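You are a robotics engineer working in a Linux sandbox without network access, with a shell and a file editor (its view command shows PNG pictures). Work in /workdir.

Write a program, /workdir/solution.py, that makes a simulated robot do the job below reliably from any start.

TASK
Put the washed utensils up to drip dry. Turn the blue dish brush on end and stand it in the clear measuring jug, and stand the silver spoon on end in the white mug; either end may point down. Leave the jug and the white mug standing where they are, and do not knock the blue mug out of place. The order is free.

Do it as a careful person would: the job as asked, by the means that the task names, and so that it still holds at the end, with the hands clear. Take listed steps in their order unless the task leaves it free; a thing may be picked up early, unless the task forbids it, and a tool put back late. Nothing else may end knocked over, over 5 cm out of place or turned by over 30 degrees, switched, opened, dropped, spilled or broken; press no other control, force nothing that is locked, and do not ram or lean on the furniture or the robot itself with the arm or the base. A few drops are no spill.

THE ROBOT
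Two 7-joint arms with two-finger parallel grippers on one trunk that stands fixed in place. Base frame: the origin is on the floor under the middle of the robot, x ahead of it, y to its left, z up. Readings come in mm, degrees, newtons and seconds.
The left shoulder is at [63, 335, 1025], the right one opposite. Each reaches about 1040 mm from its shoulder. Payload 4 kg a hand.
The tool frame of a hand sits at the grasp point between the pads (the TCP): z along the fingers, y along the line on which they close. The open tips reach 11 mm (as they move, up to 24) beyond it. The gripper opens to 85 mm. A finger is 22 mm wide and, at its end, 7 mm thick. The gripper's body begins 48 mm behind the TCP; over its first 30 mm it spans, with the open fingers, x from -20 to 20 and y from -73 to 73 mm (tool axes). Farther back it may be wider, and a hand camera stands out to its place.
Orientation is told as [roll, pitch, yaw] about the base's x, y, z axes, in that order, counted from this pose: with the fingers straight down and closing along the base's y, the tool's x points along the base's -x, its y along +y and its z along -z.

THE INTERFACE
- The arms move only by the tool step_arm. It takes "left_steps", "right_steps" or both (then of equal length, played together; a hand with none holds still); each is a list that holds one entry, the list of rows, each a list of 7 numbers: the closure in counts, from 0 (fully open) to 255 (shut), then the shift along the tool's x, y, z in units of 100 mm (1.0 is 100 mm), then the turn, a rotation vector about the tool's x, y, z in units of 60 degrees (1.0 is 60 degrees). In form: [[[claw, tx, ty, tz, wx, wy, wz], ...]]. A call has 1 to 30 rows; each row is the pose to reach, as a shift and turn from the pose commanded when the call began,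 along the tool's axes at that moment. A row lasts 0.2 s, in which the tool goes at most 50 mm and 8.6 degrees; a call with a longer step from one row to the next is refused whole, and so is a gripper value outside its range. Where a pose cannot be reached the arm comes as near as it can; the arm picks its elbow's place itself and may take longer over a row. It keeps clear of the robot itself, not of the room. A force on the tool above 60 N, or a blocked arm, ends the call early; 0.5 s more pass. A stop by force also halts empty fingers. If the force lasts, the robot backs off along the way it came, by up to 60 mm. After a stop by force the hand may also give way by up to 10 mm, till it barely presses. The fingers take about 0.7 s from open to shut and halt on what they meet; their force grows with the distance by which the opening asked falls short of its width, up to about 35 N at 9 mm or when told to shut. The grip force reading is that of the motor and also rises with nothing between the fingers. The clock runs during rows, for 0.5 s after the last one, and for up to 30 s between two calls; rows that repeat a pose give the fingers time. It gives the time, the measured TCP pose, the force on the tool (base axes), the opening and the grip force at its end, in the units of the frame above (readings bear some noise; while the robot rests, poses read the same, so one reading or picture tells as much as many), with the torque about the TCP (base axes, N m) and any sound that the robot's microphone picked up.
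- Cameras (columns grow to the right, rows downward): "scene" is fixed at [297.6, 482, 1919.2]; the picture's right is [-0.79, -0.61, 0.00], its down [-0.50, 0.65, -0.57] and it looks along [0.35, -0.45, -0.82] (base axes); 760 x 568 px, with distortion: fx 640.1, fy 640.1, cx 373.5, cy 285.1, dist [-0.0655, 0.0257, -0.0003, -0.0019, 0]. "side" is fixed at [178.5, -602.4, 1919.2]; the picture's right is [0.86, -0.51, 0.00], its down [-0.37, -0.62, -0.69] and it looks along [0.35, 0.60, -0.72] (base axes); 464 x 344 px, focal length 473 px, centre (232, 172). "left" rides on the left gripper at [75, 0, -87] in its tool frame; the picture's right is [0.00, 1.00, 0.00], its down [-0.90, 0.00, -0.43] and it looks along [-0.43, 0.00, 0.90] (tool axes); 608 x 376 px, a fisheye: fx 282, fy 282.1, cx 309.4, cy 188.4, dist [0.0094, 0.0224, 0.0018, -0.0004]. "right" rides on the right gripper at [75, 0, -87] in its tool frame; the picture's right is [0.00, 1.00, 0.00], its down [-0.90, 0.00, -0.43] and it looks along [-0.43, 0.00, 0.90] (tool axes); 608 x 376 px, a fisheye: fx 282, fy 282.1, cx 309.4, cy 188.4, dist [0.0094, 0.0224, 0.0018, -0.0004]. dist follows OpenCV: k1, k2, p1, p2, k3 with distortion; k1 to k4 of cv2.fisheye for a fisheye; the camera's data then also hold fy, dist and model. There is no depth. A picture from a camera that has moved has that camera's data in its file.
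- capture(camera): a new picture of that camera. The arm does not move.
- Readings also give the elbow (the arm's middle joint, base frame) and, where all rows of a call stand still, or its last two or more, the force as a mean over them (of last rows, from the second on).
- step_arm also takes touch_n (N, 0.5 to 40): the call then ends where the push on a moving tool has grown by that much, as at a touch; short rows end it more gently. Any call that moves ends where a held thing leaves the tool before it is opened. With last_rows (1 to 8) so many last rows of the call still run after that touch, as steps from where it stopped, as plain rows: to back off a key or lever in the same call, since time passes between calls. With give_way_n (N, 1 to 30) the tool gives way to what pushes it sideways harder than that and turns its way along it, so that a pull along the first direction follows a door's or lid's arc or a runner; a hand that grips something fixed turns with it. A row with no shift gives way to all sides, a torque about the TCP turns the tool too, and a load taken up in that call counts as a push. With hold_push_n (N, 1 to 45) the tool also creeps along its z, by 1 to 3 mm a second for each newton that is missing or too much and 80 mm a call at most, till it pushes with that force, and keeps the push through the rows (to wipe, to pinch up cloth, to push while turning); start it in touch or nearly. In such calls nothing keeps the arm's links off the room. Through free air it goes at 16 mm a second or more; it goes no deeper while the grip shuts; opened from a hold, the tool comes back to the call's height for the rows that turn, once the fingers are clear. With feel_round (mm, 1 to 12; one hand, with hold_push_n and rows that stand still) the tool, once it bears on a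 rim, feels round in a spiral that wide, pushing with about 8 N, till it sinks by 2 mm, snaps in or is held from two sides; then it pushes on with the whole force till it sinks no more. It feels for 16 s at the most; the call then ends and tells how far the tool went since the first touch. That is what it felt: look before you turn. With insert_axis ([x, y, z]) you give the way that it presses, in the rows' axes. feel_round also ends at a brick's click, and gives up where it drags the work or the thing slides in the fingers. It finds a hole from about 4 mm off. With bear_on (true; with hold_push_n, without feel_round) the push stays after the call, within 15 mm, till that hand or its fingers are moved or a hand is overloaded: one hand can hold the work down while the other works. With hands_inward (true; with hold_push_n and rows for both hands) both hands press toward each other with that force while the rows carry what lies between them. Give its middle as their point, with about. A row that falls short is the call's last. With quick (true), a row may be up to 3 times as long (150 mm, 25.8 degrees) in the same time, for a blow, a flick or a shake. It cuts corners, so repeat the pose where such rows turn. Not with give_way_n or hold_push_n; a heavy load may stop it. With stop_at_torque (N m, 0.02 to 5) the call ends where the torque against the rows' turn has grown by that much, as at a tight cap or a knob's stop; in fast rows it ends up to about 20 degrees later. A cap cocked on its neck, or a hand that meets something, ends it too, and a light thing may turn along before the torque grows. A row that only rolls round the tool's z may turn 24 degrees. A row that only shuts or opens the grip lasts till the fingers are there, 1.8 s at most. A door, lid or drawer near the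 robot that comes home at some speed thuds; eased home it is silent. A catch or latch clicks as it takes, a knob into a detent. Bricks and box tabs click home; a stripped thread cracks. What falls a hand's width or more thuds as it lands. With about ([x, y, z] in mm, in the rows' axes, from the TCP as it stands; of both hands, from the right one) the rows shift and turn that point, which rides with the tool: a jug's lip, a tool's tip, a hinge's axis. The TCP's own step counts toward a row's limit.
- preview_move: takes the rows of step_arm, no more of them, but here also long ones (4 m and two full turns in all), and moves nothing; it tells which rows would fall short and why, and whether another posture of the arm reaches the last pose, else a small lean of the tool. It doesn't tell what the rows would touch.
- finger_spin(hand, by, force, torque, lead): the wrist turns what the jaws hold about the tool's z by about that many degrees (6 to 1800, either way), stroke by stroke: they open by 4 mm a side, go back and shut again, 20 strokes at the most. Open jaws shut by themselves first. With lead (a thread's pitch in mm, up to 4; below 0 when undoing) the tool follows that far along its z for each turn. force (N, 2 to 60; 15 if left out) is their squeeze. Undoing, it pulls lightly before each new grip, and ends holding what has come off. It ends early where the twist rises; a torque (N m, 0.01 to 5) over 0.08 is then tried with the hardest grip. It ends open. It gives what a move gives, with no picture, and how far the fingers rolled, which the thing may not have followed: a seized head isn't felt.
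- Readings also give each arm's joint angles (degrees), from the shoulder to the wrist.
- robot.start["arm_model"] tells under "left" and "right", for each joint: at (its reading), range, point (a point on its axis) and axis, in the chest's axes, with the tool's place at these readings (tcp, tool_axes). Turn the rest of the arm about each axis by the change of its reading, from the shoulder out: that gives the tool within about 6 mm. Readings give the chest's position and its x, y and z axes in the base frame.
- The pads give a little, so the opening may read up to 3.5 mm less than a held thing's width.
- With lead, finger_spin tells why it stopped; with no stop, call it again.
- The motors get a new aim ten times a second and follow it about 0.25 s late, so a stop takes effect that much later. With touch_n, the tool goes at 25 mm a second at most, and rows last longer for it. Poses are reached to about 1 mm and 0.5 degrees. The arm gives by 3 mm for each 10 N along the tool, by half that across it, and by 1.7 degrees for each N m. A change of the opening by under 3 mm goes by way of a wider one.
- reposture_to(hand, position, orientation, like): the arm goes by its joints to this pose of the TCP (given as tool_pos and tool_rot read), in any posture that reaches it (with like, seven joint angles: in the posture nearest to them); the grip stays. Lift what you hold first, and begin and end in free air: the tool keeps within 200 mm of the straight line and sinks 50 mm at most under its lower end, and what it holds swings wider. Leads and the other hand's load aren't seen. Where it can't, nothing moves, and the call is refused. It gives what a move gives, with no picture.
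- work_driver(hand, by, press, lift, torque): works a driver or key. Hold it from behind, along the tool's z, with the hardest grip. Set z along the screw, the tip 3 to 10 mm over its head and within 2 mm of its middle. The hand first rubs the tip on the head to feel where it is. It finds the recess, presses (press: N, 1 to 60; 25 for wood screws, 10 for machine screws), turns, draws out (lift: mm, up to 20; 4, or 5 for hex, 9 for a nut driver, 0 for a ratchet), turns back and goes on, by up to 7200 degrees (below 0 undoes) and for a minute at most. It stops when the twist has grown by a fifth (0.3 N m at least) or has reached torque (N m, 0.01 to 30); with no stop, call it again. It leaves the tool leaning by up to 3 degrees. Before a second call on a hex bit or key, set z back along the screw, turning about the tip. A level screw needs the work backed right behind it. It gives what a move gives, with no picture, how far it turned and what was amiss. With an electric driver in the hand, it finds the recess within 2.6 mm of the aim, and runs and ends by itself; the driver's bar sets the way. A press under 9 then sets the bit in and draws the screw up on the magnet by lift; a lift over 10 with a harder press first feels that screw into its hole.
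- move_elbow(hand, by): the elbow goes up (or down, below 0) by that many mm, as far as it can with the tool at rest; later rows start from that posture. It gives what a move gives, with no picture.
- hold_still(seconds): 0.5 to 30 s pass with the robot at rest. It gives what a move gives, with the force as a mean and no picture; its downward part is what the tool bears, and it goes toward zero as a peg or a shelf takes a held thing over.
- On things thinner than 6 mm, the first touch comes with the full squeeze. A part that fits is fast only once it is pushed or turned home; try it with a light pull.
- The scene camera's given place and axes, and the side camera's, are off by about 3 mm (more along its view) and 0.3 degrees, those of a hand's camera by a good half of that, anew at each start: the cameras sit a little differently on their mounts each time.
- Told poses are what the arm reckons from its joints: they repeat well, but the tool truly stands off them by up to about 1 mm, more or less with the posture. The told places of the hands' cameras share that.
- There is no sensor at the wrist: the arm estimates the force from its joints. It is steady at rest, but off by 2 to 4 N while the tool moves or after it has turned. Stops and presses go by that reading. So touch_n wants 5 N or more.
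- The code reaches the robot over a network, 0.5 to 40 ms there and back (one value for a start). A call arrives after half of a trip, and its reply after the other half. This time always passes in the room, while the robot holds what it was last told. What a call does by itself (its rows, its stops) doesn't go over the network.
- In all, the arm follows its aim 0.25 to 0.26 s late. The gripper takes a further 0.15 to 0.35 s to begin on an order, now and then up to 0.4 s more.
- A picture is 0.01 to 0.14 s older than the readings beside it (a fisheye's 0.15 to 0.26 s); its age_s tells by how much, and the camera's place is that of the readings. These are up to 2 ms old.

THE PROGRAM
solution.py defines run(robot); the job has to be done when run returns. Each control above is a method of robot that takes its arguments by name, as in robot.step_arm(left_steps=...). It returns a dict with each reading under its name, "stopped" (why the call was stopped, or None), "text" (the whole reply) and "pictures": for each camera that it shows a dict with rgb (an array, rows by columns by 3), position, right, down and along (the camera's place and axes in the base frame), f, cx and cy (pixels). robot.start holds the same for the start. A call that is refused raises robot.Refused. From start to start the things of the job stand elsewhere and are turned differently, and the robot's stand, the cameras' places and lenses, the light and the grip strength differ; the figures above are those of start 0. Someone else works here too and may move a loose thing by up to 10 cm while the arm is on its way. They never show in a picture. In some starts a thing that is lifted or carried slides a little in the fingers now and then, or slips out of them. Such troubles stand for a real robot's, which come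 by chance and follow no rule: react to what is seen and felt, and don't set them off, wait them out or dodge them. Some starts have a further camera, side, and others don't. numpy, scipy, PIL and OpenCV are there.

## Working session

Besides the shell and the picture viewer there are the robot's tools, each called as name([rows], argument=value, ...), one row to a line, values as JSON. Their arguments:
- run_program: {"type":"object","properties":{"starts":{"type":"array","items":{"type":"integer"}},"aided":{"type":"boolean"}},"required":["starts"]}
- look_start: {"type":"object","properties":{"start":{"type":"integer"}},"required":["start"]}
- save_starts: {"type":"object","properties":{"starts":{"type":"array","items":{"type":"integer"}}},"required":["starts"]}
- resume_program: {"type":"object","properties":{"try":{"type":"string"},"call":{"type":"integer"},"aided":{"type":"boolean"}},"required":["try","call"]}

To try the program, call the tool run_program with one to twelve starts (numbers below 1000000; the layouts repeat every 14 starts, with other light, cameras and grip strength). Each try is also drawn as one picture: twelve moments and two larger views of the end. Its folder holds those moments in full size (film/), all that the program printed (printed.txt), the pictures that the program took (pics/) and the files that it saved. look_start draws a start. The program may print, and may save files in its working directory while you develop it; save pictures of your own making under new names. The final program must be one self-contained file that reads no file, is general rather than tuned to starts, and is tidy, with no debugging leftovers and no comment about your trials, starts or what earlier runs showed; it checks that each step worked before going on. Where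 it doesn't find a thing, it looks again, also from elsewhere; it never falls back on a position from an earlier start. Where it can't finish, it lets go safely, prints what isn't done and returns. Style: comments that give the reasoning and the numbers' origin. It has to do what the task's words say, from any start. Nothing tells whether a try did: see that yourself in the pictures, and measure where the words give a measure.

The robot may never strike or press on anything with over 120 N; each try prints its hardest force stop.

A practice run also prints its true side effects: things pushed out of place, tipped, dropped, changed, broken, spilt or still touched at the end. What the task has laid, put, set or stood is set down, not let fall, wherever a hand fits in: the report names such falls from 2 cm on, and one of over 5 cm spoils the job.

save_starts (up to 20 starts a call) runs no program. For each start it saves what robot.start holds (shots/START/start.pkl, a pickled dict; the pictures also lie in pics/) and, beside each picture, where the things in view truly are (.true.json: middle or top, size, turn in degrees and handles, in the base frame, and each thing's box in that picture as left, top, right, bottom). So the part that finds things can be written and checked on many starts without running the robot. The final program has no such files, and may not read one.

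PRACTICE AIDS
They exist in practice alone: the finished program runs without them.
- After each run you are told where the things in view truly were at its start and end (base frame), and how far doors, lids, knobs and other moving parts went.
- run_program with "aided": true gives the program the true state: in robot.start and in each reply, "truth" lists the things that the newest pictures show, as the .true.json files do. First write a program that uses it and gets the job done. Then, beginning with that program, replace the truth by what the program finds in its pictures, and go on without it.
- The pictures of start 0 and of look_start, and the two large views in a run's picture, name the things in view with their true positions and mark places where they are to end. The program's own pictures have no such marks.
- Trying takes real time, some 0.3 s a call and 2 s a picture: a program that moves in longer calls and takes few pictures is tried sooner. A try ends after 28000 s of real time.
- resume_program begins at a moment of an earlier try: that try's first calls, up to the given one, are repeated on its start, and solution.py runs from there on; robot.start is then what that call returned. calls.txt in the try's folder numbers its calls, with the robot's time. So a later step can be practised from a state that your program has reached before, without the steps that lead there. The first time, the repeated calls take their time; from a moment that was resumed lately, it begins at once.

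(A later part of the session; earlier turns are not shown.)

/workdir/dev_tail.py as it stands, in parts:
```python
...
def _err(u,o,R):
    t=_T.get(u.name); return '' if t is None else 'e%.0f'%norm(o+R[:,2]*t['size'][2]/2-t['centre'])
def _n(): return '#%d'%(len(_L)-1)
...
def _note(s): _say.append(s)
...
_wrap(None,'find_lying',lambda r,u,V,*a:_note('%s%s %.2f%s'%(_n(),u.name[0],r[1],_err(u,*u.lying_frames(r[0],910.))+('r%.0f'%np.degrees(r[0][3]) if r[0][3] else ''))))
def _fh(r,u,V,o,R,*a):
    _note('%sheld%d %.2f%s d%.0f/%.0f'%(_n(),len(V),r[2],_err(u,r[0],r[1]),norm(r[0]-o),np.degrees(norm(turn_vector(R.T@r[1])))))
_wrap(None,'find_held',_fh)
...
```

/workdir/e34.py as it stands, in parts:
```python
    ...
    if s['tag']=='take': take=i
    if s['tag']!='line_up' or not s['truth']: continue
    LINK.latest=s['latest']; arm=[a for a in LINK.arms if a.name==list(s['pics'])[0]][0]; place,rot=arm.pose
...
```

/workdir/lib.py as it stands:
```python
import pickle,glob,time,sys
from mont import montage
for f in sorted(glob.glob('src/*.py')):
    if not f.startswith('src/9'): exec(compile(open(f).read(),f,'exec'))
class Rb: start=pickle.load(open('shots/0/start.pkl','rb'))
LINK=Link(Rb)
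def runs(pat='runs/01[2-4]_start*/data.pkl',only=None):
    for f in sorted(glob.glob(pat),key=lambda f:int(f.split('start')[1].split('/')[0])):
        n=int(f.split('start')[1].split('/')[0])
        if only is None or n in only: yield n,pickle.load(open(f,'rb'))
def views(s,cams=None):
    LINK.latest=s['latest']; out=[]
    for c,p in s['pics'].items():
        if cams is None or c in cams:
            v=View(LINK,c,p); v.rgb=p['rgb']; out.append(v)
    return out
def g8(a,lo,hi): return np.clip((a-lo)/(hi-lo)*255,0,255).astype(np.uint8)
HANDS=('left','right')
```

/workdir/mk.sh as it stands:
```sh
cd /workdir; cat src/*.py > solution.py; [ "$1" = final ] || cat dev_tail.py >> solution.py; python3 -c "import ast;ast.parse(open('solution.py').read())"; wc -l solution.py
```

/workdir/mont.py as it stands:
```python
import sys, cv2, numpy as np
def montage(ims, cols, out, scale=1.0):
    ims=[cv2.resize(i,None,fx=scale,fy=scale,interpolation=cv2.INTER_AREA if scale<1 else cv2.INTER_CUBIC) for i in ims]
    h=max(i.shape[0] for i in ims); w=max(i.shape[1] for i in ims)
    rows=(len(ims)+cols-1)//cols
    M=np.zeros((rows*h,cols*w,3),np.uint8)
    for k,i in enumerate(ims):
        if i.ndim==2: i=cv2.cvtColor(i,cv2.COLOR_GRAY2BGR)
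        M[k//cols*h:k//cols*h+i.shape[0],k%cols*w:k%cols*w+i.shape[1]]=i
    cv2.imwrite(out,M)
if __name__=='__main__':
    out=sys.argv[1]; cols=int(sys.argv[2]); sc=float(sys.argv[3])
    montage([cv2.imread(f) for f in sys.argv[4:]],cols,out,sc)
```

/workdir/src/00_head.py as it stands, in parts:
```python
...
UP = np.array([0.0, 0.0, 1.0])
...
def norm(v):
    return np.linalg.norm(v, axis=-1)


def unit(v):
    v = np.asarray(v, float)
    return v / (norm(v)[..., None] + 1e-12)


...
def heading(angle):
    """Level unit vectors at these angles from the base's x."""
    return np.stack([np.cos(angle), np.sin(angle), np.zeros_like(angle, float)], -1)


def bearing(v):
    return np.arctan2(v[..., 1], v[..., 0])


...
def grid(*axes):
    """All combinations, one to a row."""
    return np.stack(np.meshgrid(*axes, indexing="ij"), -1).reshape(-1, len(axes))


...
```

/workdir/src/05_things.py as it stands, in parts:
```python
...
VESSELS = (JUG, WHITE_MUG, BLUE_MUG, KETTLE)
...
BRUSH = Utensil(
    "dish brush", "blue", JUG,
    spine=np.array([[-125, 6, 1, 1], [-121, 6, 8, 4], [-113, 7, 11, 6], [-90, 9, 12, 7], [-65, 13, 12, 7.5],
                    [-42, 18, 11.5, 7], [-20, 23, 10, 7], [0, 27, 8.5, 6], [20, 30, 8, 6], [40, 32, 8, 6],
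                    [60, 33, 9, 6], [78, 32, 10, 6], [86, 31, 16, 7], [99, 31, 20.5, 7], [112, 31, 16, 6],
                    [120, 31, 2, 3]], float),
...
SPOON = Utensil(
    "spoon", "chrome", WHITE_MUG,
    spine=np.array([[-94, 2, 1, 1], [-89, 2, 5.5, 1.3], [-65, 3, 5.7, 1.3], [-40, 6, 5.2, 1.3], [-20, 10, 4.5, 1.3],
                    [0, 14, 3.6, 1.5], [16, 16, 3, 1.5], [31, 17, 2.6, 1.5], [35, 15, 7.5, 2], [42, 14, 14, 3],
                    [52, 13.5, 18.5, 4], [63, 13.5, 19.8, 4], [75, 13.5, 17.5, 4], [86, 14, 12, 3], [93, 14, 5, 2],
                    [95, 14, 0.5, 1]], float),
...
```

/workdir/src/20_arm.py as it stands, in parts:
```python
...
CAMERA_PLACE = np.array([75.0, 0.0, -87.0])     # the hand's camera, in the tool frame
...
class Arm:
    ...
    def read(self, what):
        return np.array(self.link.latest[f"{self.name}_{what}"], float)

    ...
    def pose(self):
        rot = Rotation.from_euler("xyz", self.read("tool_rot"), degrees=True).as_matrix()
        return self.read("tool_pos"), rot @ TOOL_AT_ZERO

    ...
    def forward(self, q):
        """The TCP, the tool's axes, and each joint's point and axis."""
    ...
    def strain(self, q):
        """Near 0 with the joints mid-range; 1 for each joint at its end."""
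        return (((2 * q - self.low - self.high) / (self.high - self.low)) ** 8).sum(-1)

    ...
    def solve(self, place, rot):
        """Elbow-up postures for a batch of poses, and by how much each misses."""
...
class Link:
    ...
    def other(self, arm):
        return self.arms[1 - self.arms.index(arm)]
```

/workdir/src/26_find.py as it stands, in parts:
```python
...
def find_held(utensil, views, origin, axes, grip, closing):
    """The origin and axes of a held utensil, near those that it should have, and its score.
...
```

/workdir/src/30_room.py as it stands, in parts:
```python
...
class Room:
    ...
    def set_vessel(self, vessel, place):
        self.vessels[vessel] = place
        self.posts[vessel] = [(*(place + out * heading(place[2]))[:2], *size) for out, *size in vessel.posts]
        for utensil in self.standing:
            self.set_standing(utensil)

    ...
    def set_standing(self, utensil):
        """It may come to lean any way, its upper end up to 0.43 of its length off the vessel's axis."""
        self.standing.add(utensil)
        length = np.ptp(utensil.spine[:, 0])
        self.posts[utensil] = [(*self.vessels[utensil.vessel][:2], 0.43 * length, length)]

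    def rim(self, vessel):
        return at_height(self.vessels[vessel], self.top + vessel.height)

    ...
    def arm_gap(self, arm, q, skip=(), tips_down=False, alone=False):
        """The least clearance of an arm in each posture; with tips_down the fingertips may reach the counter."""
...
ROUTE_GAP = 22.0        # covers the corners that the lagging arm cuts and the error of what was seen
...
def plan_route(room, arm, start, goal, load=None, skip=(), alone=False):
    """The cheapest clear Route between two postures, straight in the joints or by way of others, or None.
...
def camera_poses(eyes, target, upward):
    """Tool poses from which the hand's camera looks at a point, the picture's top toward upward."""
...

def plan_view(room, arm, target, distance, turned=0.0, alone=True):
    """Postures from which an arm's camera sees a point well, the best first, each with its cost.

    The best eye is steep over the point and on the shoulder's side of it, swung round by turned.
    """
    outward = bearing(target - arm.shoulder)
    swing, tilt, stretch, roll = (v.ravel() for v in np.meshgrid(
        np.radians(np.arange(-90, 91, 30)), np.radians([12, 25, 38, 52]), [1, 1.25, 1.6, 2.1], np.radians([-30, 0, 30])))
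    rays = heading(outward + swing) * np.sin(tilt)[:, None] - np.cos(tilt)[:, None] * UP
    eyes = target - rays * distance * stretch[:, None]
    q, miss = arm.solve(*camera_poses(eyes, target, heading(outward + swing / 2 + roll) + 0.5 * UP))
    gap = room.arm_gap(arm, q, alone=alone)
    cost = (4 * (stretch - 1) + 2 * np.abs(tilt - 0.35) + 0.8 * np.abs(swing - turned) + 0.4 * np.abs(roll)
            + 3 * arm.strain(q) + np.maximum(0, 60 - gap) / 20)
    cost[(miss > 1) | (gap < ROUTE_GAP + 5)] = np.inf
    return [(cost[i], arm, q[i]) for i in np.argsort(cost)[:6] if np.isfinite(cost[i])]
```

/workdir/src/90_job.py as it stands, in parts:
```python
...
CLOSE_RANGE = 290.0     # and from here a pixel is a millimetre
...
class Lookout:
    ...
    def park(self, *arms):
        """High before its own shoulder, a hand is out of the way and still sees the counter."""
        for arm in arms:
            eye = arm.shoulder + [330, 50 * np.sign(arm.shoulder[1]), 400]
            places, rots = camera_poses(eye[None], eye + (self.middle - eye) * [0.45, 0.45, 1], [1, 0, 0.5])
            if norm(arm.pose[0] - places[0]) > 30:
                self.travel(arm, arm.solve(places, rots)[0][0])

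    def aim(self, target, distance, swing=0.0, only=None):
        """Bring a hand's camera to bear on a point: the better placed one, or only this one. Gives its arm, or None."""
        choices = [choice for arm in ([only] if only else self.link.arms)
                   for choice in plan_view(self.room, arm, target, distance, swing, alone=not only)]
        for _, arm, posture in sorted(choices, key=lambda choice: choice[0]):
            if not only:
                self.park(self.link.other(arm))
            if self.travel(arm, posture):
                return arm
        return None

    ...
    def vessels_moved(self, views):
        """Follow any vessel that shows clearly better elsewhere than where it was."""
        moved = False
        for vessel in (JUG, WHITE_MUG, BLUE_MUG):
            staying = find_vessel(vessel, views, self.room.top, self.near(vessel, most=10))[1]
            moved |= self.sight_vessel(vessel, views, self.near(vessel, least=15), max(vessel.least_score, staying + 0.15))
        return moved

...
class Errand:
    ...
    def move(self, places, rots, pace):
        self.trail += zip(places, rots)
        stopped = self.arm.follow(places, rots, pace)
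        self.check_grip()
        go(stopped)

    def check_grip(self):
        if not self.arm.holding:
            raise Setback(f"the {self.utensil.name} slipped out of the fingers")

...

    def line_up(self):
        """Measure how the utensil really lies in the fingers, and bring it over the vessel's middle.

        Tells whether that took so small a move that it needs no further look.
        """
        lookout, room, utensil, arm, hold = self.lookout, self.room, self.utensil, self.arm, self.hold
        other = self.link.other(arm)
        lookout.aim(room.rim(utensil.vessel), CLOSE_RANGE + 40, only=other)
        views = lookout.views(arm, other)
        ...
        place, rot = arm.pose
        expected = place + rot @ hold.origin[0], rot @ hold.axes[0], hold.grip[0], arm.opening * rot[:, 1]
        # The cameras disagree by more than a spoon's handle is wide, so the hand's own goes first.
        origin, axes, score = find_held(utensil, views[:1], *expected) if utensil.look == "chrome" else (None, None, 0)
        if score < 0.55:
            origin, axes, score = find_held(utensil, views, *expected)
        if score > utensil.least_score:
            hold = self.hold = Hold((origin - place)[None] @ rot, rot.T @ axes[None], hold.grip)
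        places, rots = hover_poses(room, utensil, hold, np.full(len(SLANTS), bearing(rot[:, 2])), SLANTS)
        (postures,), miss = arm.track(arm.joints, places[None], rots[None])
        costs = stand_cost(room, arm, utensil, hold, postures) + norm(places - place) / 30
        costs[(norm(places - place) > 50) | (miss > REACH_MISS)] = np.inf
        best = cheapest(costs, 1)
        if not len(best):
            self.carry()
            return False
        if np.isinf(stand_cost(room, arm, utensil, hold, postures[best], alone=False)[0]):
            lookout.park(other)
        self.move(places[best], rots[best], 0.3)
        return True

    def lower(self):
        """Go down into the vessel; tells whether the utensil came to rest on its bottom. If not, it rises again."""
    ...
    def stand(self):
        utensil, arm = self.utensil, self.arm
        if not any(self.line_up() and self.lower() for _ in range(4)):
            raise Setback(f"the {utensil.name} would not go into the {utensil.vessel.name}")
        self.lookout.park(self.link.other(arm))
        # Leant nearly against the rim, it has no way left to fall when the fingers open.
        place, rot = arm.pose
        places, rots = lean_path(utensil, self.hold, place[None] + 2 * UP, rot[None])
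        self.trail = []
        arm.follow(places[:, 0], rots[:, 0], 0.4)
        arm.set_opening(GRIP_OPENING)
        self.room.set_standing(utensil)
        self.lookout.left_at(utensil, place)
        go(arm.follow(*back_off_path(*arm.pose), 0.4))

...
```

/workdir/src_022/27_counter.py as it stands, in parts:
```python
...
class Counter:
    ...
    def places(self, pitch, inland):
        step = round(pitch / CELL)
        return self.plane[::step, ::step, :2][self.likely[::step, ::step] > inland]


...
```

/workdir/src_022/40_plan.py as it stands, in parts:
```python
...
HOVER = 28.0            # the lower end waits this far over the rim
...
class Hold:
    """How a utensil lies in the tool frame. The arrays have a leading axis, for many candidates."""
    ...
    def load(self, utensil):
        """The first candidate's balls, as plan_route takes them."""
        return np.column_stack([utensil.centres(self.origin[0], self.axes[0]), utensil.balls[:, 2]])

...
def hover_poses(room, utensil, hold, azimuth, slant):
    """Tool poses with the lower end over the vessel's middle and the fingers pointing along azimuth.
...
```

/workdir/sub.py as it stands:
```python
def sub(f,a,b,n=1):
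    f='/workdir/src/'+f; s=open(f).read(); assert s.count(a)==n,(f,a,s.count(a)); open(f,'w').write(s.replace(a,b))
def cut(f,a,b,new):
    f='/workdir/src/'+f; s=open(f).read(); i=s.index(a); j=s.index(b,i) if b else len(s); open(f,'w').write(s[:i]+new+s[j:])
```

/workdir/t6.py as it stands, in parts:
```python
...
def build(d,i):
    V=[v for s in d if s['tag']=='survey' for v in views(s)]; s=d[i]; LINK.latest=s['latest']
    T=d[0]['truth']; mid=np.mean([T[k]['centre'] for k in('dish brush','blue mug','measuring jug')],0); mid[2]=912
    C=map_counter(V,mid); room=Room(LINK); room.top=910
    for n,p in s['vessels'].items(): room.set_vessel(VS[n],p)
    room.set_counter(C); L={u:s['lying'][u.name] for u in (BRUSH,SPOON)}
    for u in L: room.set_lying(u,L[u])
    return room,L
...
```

View /workdir/v/a.png

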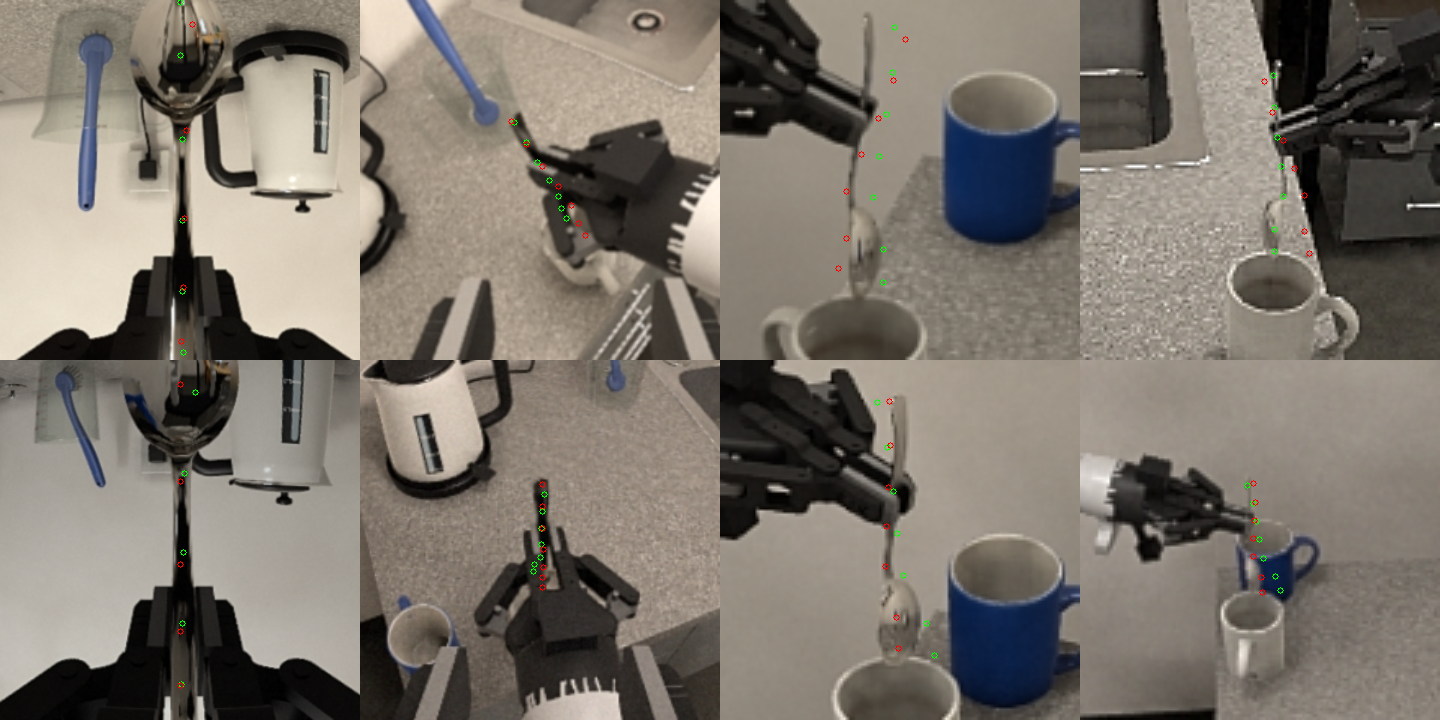

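```bash
cd /workdir && cat > ed.py <<'EOF'
from sub import *
cut('30_room.py','def plan_view',None,'''def plan_view(room, arm, target, distance, turned, tilted, alone):
    """Postures from which an arm's camera sees a point well, the best first, each with its cost.

    The best eye is on the shoulder's side of the point, swung round by turned, and off the vertical by tilted.
    """
    outward = bearing(target - arm.shoulder)
    swing, tilt, stretch, roll = grid(np.radians(np.arange(-90, 91, 30)), np.radians([12, 25, 38, 52, 65]),
                                      (1, 1.25, 1.6, 2.1), np.radians([-30, 0, 30])).T
    rays = heading(outward + swing) * np.sin(tilt)[:, None] - np.cos(tilt)[:, None] * UP
    eyes = target - rays * distance * stretch[:, None]
    q, miss = arm.solve(*camera_poses(eyes, target, heading(outward + swing / 2 + roll) + 0.5 * UP))
    gap = room.arm_gap(arm, q, alone=alone)
    # The more level the look, the more it matters from which side it comes.
    cost = (4 * (stretch - 1) + 6 * tilted * np.abs(tilt - tilted) + 2.3 * tilted * np.abs(swing - turned)
            + 0.4 * np.abs(roll) + 3 * arm.strain(q) + np.maximum(0, 60 - gap) / 20)
    cost[(miss > 1) | (gap < ROUTE_GAP + 5)] = np.inf
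    return [(cost[i], arm, q[i]) for i in np.argsort(cost)[:6] if np.isfinite(cost[i])]


''')
EOF
python3 ed.py
cat > t12.py <<'EOF'
from lib import *
from t6 import build
D=pickle.load(open('v/held.pkl','rb')); last=None
runs_=sorted({x[0].split(':')[0] for x in D})[int(sys.argv[1])::2]
for name,un,s,ex in D:
    f,i=name.split(':')
    if f not in runs_: continue
    if f!=last: d=pickle.load(open('runs/%s/data.pkl'%f,'rb')); room,L=build(d,int(i)); last=f; seen=set()
    if un in seen: continue
    seen.add(un); u=SPOON if un=='spoon' else BRUSH
    VS={v.name:v for v in VESSELS}
    for n,p in s['vessels'].items(): room.set_vessel(VS[n],p)
    room.posts.pop(u,None)
    if u is SPOON: room.set_standing(BRUSH)
    LINK.latest=dict(s['latest']); arm=[a for a in LINK.arms if a.name==list(s['pics'])[0]][0]; other=LINK.other(arm)
    eye = other.shoulder + [330, 50 * np.sign(other.shoulder[1]), 400]
    q0=other.solve(*camera_poses(eye[None], eye + (room.counter.middle - eye) * [0.45, 0.45, 1], [1, 0, 0.5]))[0][0]
    y=arm.pose[1][:,1]; target=room.rim(u.vessel)+60*UP; out=target-other.shoulder
    swing=np.arctan(np.tan(bearing(y)-bearing(out)))
    t0=time.time(); res='none'
    for k,(c,_,q) in enumerate(plan_view(room,other,target,300,swing,1.0,False)):
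        r=plan_route(room,other,q0,q)
        if r:
            p,R=other.forward(r.end)[:2]; ray=target-(p+R@CAMERA_PLACE)
            res='k%d cost%.1f dist%.0f tilt%.0f doty%.2f gap%.0f'%(k,c,norm(ray),np.degrees(np.arccos(-unit(ray)[2])),abs(unit(ray)@y),room.arm_gap(other,r.end)); break
    print(name,un[0],arm.name[0],'swing%.0f'%np.degrees(swing),res,'%.1fs'%(time.time()-t0),flush=True)
EOF
export OMP_NUM_THREADS=1; (python3 t12.py 0 > v/o1 2>&1 & python3 t12.py 1 > v/o2 2>&1; wait); cat v/o1 v/o2 | sort -k2,3
```

```text
020_start46:8 d l swing36 k0 cost1.9 dist300 tilt65 doty0.90 gap49 0.3s
021_start43:8 d l swing81 k0 cost5.0 dist375 tilt65 doty0.57 gap44 0.3s
021_start51:8 d l swing-58 k0 cost7.5 dist630 tilt65 doty0.80 gap37 0.4s
022_start53:14 d l swing71 k0 cost4.6 dist300 tilt65 doty0.68 gap32 0.3s
022_start57:8 d l swing81 k0 cost5.0 dist375 tilt65 doty0.57 gap44 0.3s
022_start58:11 d l swing36 k0 cost2.4 dist375 tilt52 doty0.79 gap51 0.4s
022_start65:9 d l swing-67 none 0.4s
023_start67:8 d l swing62 k0 cost3.6 dist300 tilt65 doty0.77 gap44 0.4s
020_start42:51 d r swing-46 k0 cost2.2 dist375 tilt52 doty0.81 gap63 0.4s
020_start44:11 d r swing-46 k0 cost2.2 dist375 tilt52 doty0.76 gap63 0.3s
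020_start45:8 d r swing-49 k0 cost2.4 dist375 tilt52 doty0.74 gap58 0.3s
020_start47:14 d r swing89 k0 cost9.5 dist630 tilt38 doty0.31 gap63 0.4s
020_start48:11 d r swing-46 k0 cost2.2 dist375 tilt52 doty0.76 gap61 0.3s
020_start49:8 d r swing-51 k0 cost2.6 dist375 tilt52 doty0.74 gap56 0.4s
021_start50:11 d r swing-34 k0 cost1.3 dist300 tilt52 doty0.78 gap48 0.4s
021_start52:8 d r swing-50 k0 cost2.6 dist375 tilt52 doty0.74 gap56 0.3s
021_start54:8 d r swing-87 k0 cost4.8 dist300 tilt65 doty0.50 gap35 0.3s
021_start55:14 d r swing-69 k0 cost3.9 dist375 tilt65 doty0.70 gap53 0.3s
022_start56:30 d r swing-52 k0 cost2.3 dist300 tilt65 doty0.78 gap56 0.3s
022_start59:8 d r swing-49 k0 cost2.4 dist375 tilt52 doty0.74 gap59 0.4s
022_start60:17 d r swing-5 k0 cost1.0 dist300 tilt65 doty0.90 gap63 0.4s
023_start61:14 d r swing-81 k0 cost4.2 dist375 tilt65 doty0.57 gap58 0.4s
023_start62:14 d r swing-36 k0 cost1.5 dist300 tilt52 doty0.78 gap51 0.4s
023_start63:14 d r swing-51 k0 cost2.5 dist375 tilt52 doty0.74 gap58 0.3s
023_start64:8 d r swing-14 k0 cost1.3 dist300 tilt52 doty0.76 gap61 0.3s
023_start66:8 d r swing-50 k0 cost2.5 dist375 tilt52 doty0.74 gap57 0.4s
023_start68:8 d r swing-86 k0 cost4.8 dist375 tilt65 doty0.50 gap55 0.4s
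023_start69:11 d r swing-59 k0 cost3.2 dist375 tilt52 doty0.68 gap56 0.4s
020_start42:21 s l swing80 k0 cost3.0 dist375 tilt52 doty0.74 gap54 0.3s
021_start50:17 s l swing84 k0 cost3.2 dist375 tilt52 doty0.72 gap50 0.4s
021_start51:17 s l swing81 k0 cost5.5 dist375 tilt38 doty0.58 gap33 0.3s
021_start54:17 s l swing72 k0 cost2.9 dist300 tilt65 doty0.89 gap32 0.3s
022_start53:23 s l swing74 k0 cost2.8 dist300 tilt65 doty0.88 gap35 0.3s
022_start56:20 s l swing80 k0 cost2.9 dist375 tilt52 doty0.74 gap54 0.4s
022_start65:21 s l swing81 k0 cost5.3 dist480 tilt52 doty0.49 gap63 0.3s
023_start64:15 s l swing74 k0 cost2.6 dist375 tilt52 doty0.77 gap57 0.3s
023_start67:15 s l swing74 k0 cost2.8 dist300 tilt65 doty0.88 gap34 0.4s
023_start68:18 s l swing72 k0 cost2.9 dist300 tilt65 doty0.89 gap32 0.4s
020_start44:20 s r swing-77 k0 cost5.3 dist480 tilt52 doty0.54 gap63 0.3s
020_start45:14 s r swing-72 k0 cost5.2 dist480 tilt52 doty0.59 gap63 0.3s
020_start46:22 s r swing-72 k0 cost5.1 dist375 tilt52 doty0.59 gap35 0.4s
020_start47:20 s r swing-81 k0 cost5.8 dist375 tilt38 doty0.58 gap30 0.4s
020_start48:17 s r swing-74 k0 cost5.2 dist480 tilt52 doty0.57 gap63 0.4s
020_start49:14 s r swing-83 k0 cost5.8 dist480 tilt52 doty0.48 gap55 0.4s
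021_start43:14 s r swing-78 k0 cost5.4 dist480 tilt52 doty0.53 gap63 0.3s
021_start52:14 s r swing-75 k0 cost5.4 dist480 tilt52 doty0.56 gap63 0.3s
021_start55:20 s r swing-81 k0 cost6.3 dist480 tilt52 doty0.50 gap42 0.3s
022_start57:17 s r swing-78 k0 cost5.4 dist480 tilt52 doty0.53 gap63 0.3s
022_start58:20 s r swing-77 k0 cost5.3 dist480 tilt52 doty0.54 gap63 0.4s
022_start59:17 s r swing-82 k0 cost5.6 dist480 tilt52 doty0.48 gap59 0.4s
022_start60:26 s r swing-81 k0 cost5.5 dist480 tilt52 doty0.50 gap63 0.3s
023_start61:21 s r swing-61 k0 cost4.1 dist375 tilt52 doty0.68 gap48 0.4s
023_start62:24 s r swing-85 k0 cost8.0 dist480 tilt38 doty0.35 gap39 0.4s
023_start63:24 s r swing-72 k0 cost5.2 dist480 tilt52 doty0.59 gap63 0.3s
023_start66:15 s r swing-75 k0 cost5.4 dist480 tilt52 doty0.55 gap63 0.4s
023_start69:18 s r swing-71 k0 cost5.0 dist375 tilt52 doty0.60 gap36 0.4s
```

```bash
cd /workdir && cat > ed.py <<'EOF'
from sub import *
cut('90_job.py','    def aim(self','        for _, arm, posture in','''    def aim(self, target, distance, swing, only=None, tilt=0.35):
        """Bring a hand's camera to bear on a point: the better placed one, or only this one. Gives its arm, or None."""
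        choices = [choice for arm in ([only] if only else self.link.arms)
                   for choice in plan_view(self.room, arm, target, distance, swing, tilt, alone=not only)]
''')
cut('90_job.py','    def line_up(self','        places, rots = hover_poses(room, utensil, hold, np.full','''    def measure_hold(self, hands_first):
        """See how the utensil really lies in the fingers."""
        lookout, utensil, arm, hold = self.lookout, self.utensil, self.arm, self.hold
        other, target = self.link.other(arm), self.room.rim(utensil.vessel) + 2 * HOVER * UP
        place, rot = arm.pose
        # It turns most easily about the line on which the fingers close. The hand's own camera can't tell that,
        # so the other one looks along this line.
        swing = np.arctan(np.tan(bearing(rot[:, 1]) - bearing(target - other.shoulder)))
        aimed = lookout.aim(target, CLOSE_RANGE, swing, only=other, tilt=1.0)
        views = lookout.views(arm, other)
        self.check_grip()
        lookout.vessels_moved(views)
        # The fixed cameras may be off by more than a spoon's handle is wide.
        for chosen in (views[:2], views) if aimed and hands_first else (views,):
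            origin, axes, score = find_held(utensil, chosen, place + rot @ hold.origin[0], rot @ hold.axes[0],
                                            hold.grip[0], arm.opening * rot[:, 1])
            if score > utensil.least_score:
                self.hold = Hold((origin - place)[None] @ rot, rot.T @ axes[None], hold.grip)
                return

    def line_up(self):
        """Bring the lower end over the vessel's middle; tells whether the move was too small to need a further look."""
        room, utensil, arm, hold = self.room, self.utensil, self.arm, self.hold
        place, rot = arm.pose
''')
sub('90_job.py','''            lookout.park(other)
        self.move(places[best]''','''            self.lookout.park(self.link.other(arm))
        self.move(places[best]''')
sub('90_job.py','''        if not any(self.line_up() and self.lower() for _ in range(4)):
            raise''','''        # Each other go weighs the cameras differently, so that a misreading isn't simply repeated.
        for hands_first in (True, False, True, False):
            self.measure_hold(hands_first)
            if self.line_up() and self.lower():
                break
        else:
            raise''')
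EOF
python3 ed.py
sed -i "s/s\['tag'\]!='line_up'/s['tag'] not in('line_up','measure_hold')/" e34.py
python3 - <<'EOF'
s=open('/workdir/dev_tail.py').read()
a="    _note('%sheld%d %.2f%s d%.0f/%.0f'%(_n(),len(V),r[2],_err(u,r[0],r[1]),"
b="    _note('%sheld%d %.2f%s d%.0f/%.0f'%(_n(),len(V),r[2],_tip(u,r[0],r[1]),"
assert a in s
s=s.replace(a,b).replace("def _fh(","""def _tip(u,o,A):
    t=_T.get(u.name)
    if t is None: return ''
    c,h=np.array(t['centre']),np.array(t['handles'][0]); hx=np.array([-26.3,0,8] if u is SPOON else [-65,0,12.5]); k=(70/26.3 if u is SPOON else 100/65)
    c2,h2=o+A[:,2]*t['size'][2]/2,o+A@hx
    return 'tip%.0f'%norm(((c2+(c2-h2)*k)-(c+(c-h)*k))[:2])
def _fh(""")
open('/workdir/dev_tail.py','w').write(s)
EOF
sh mk.sh
```

```text
1752 solution.py
```

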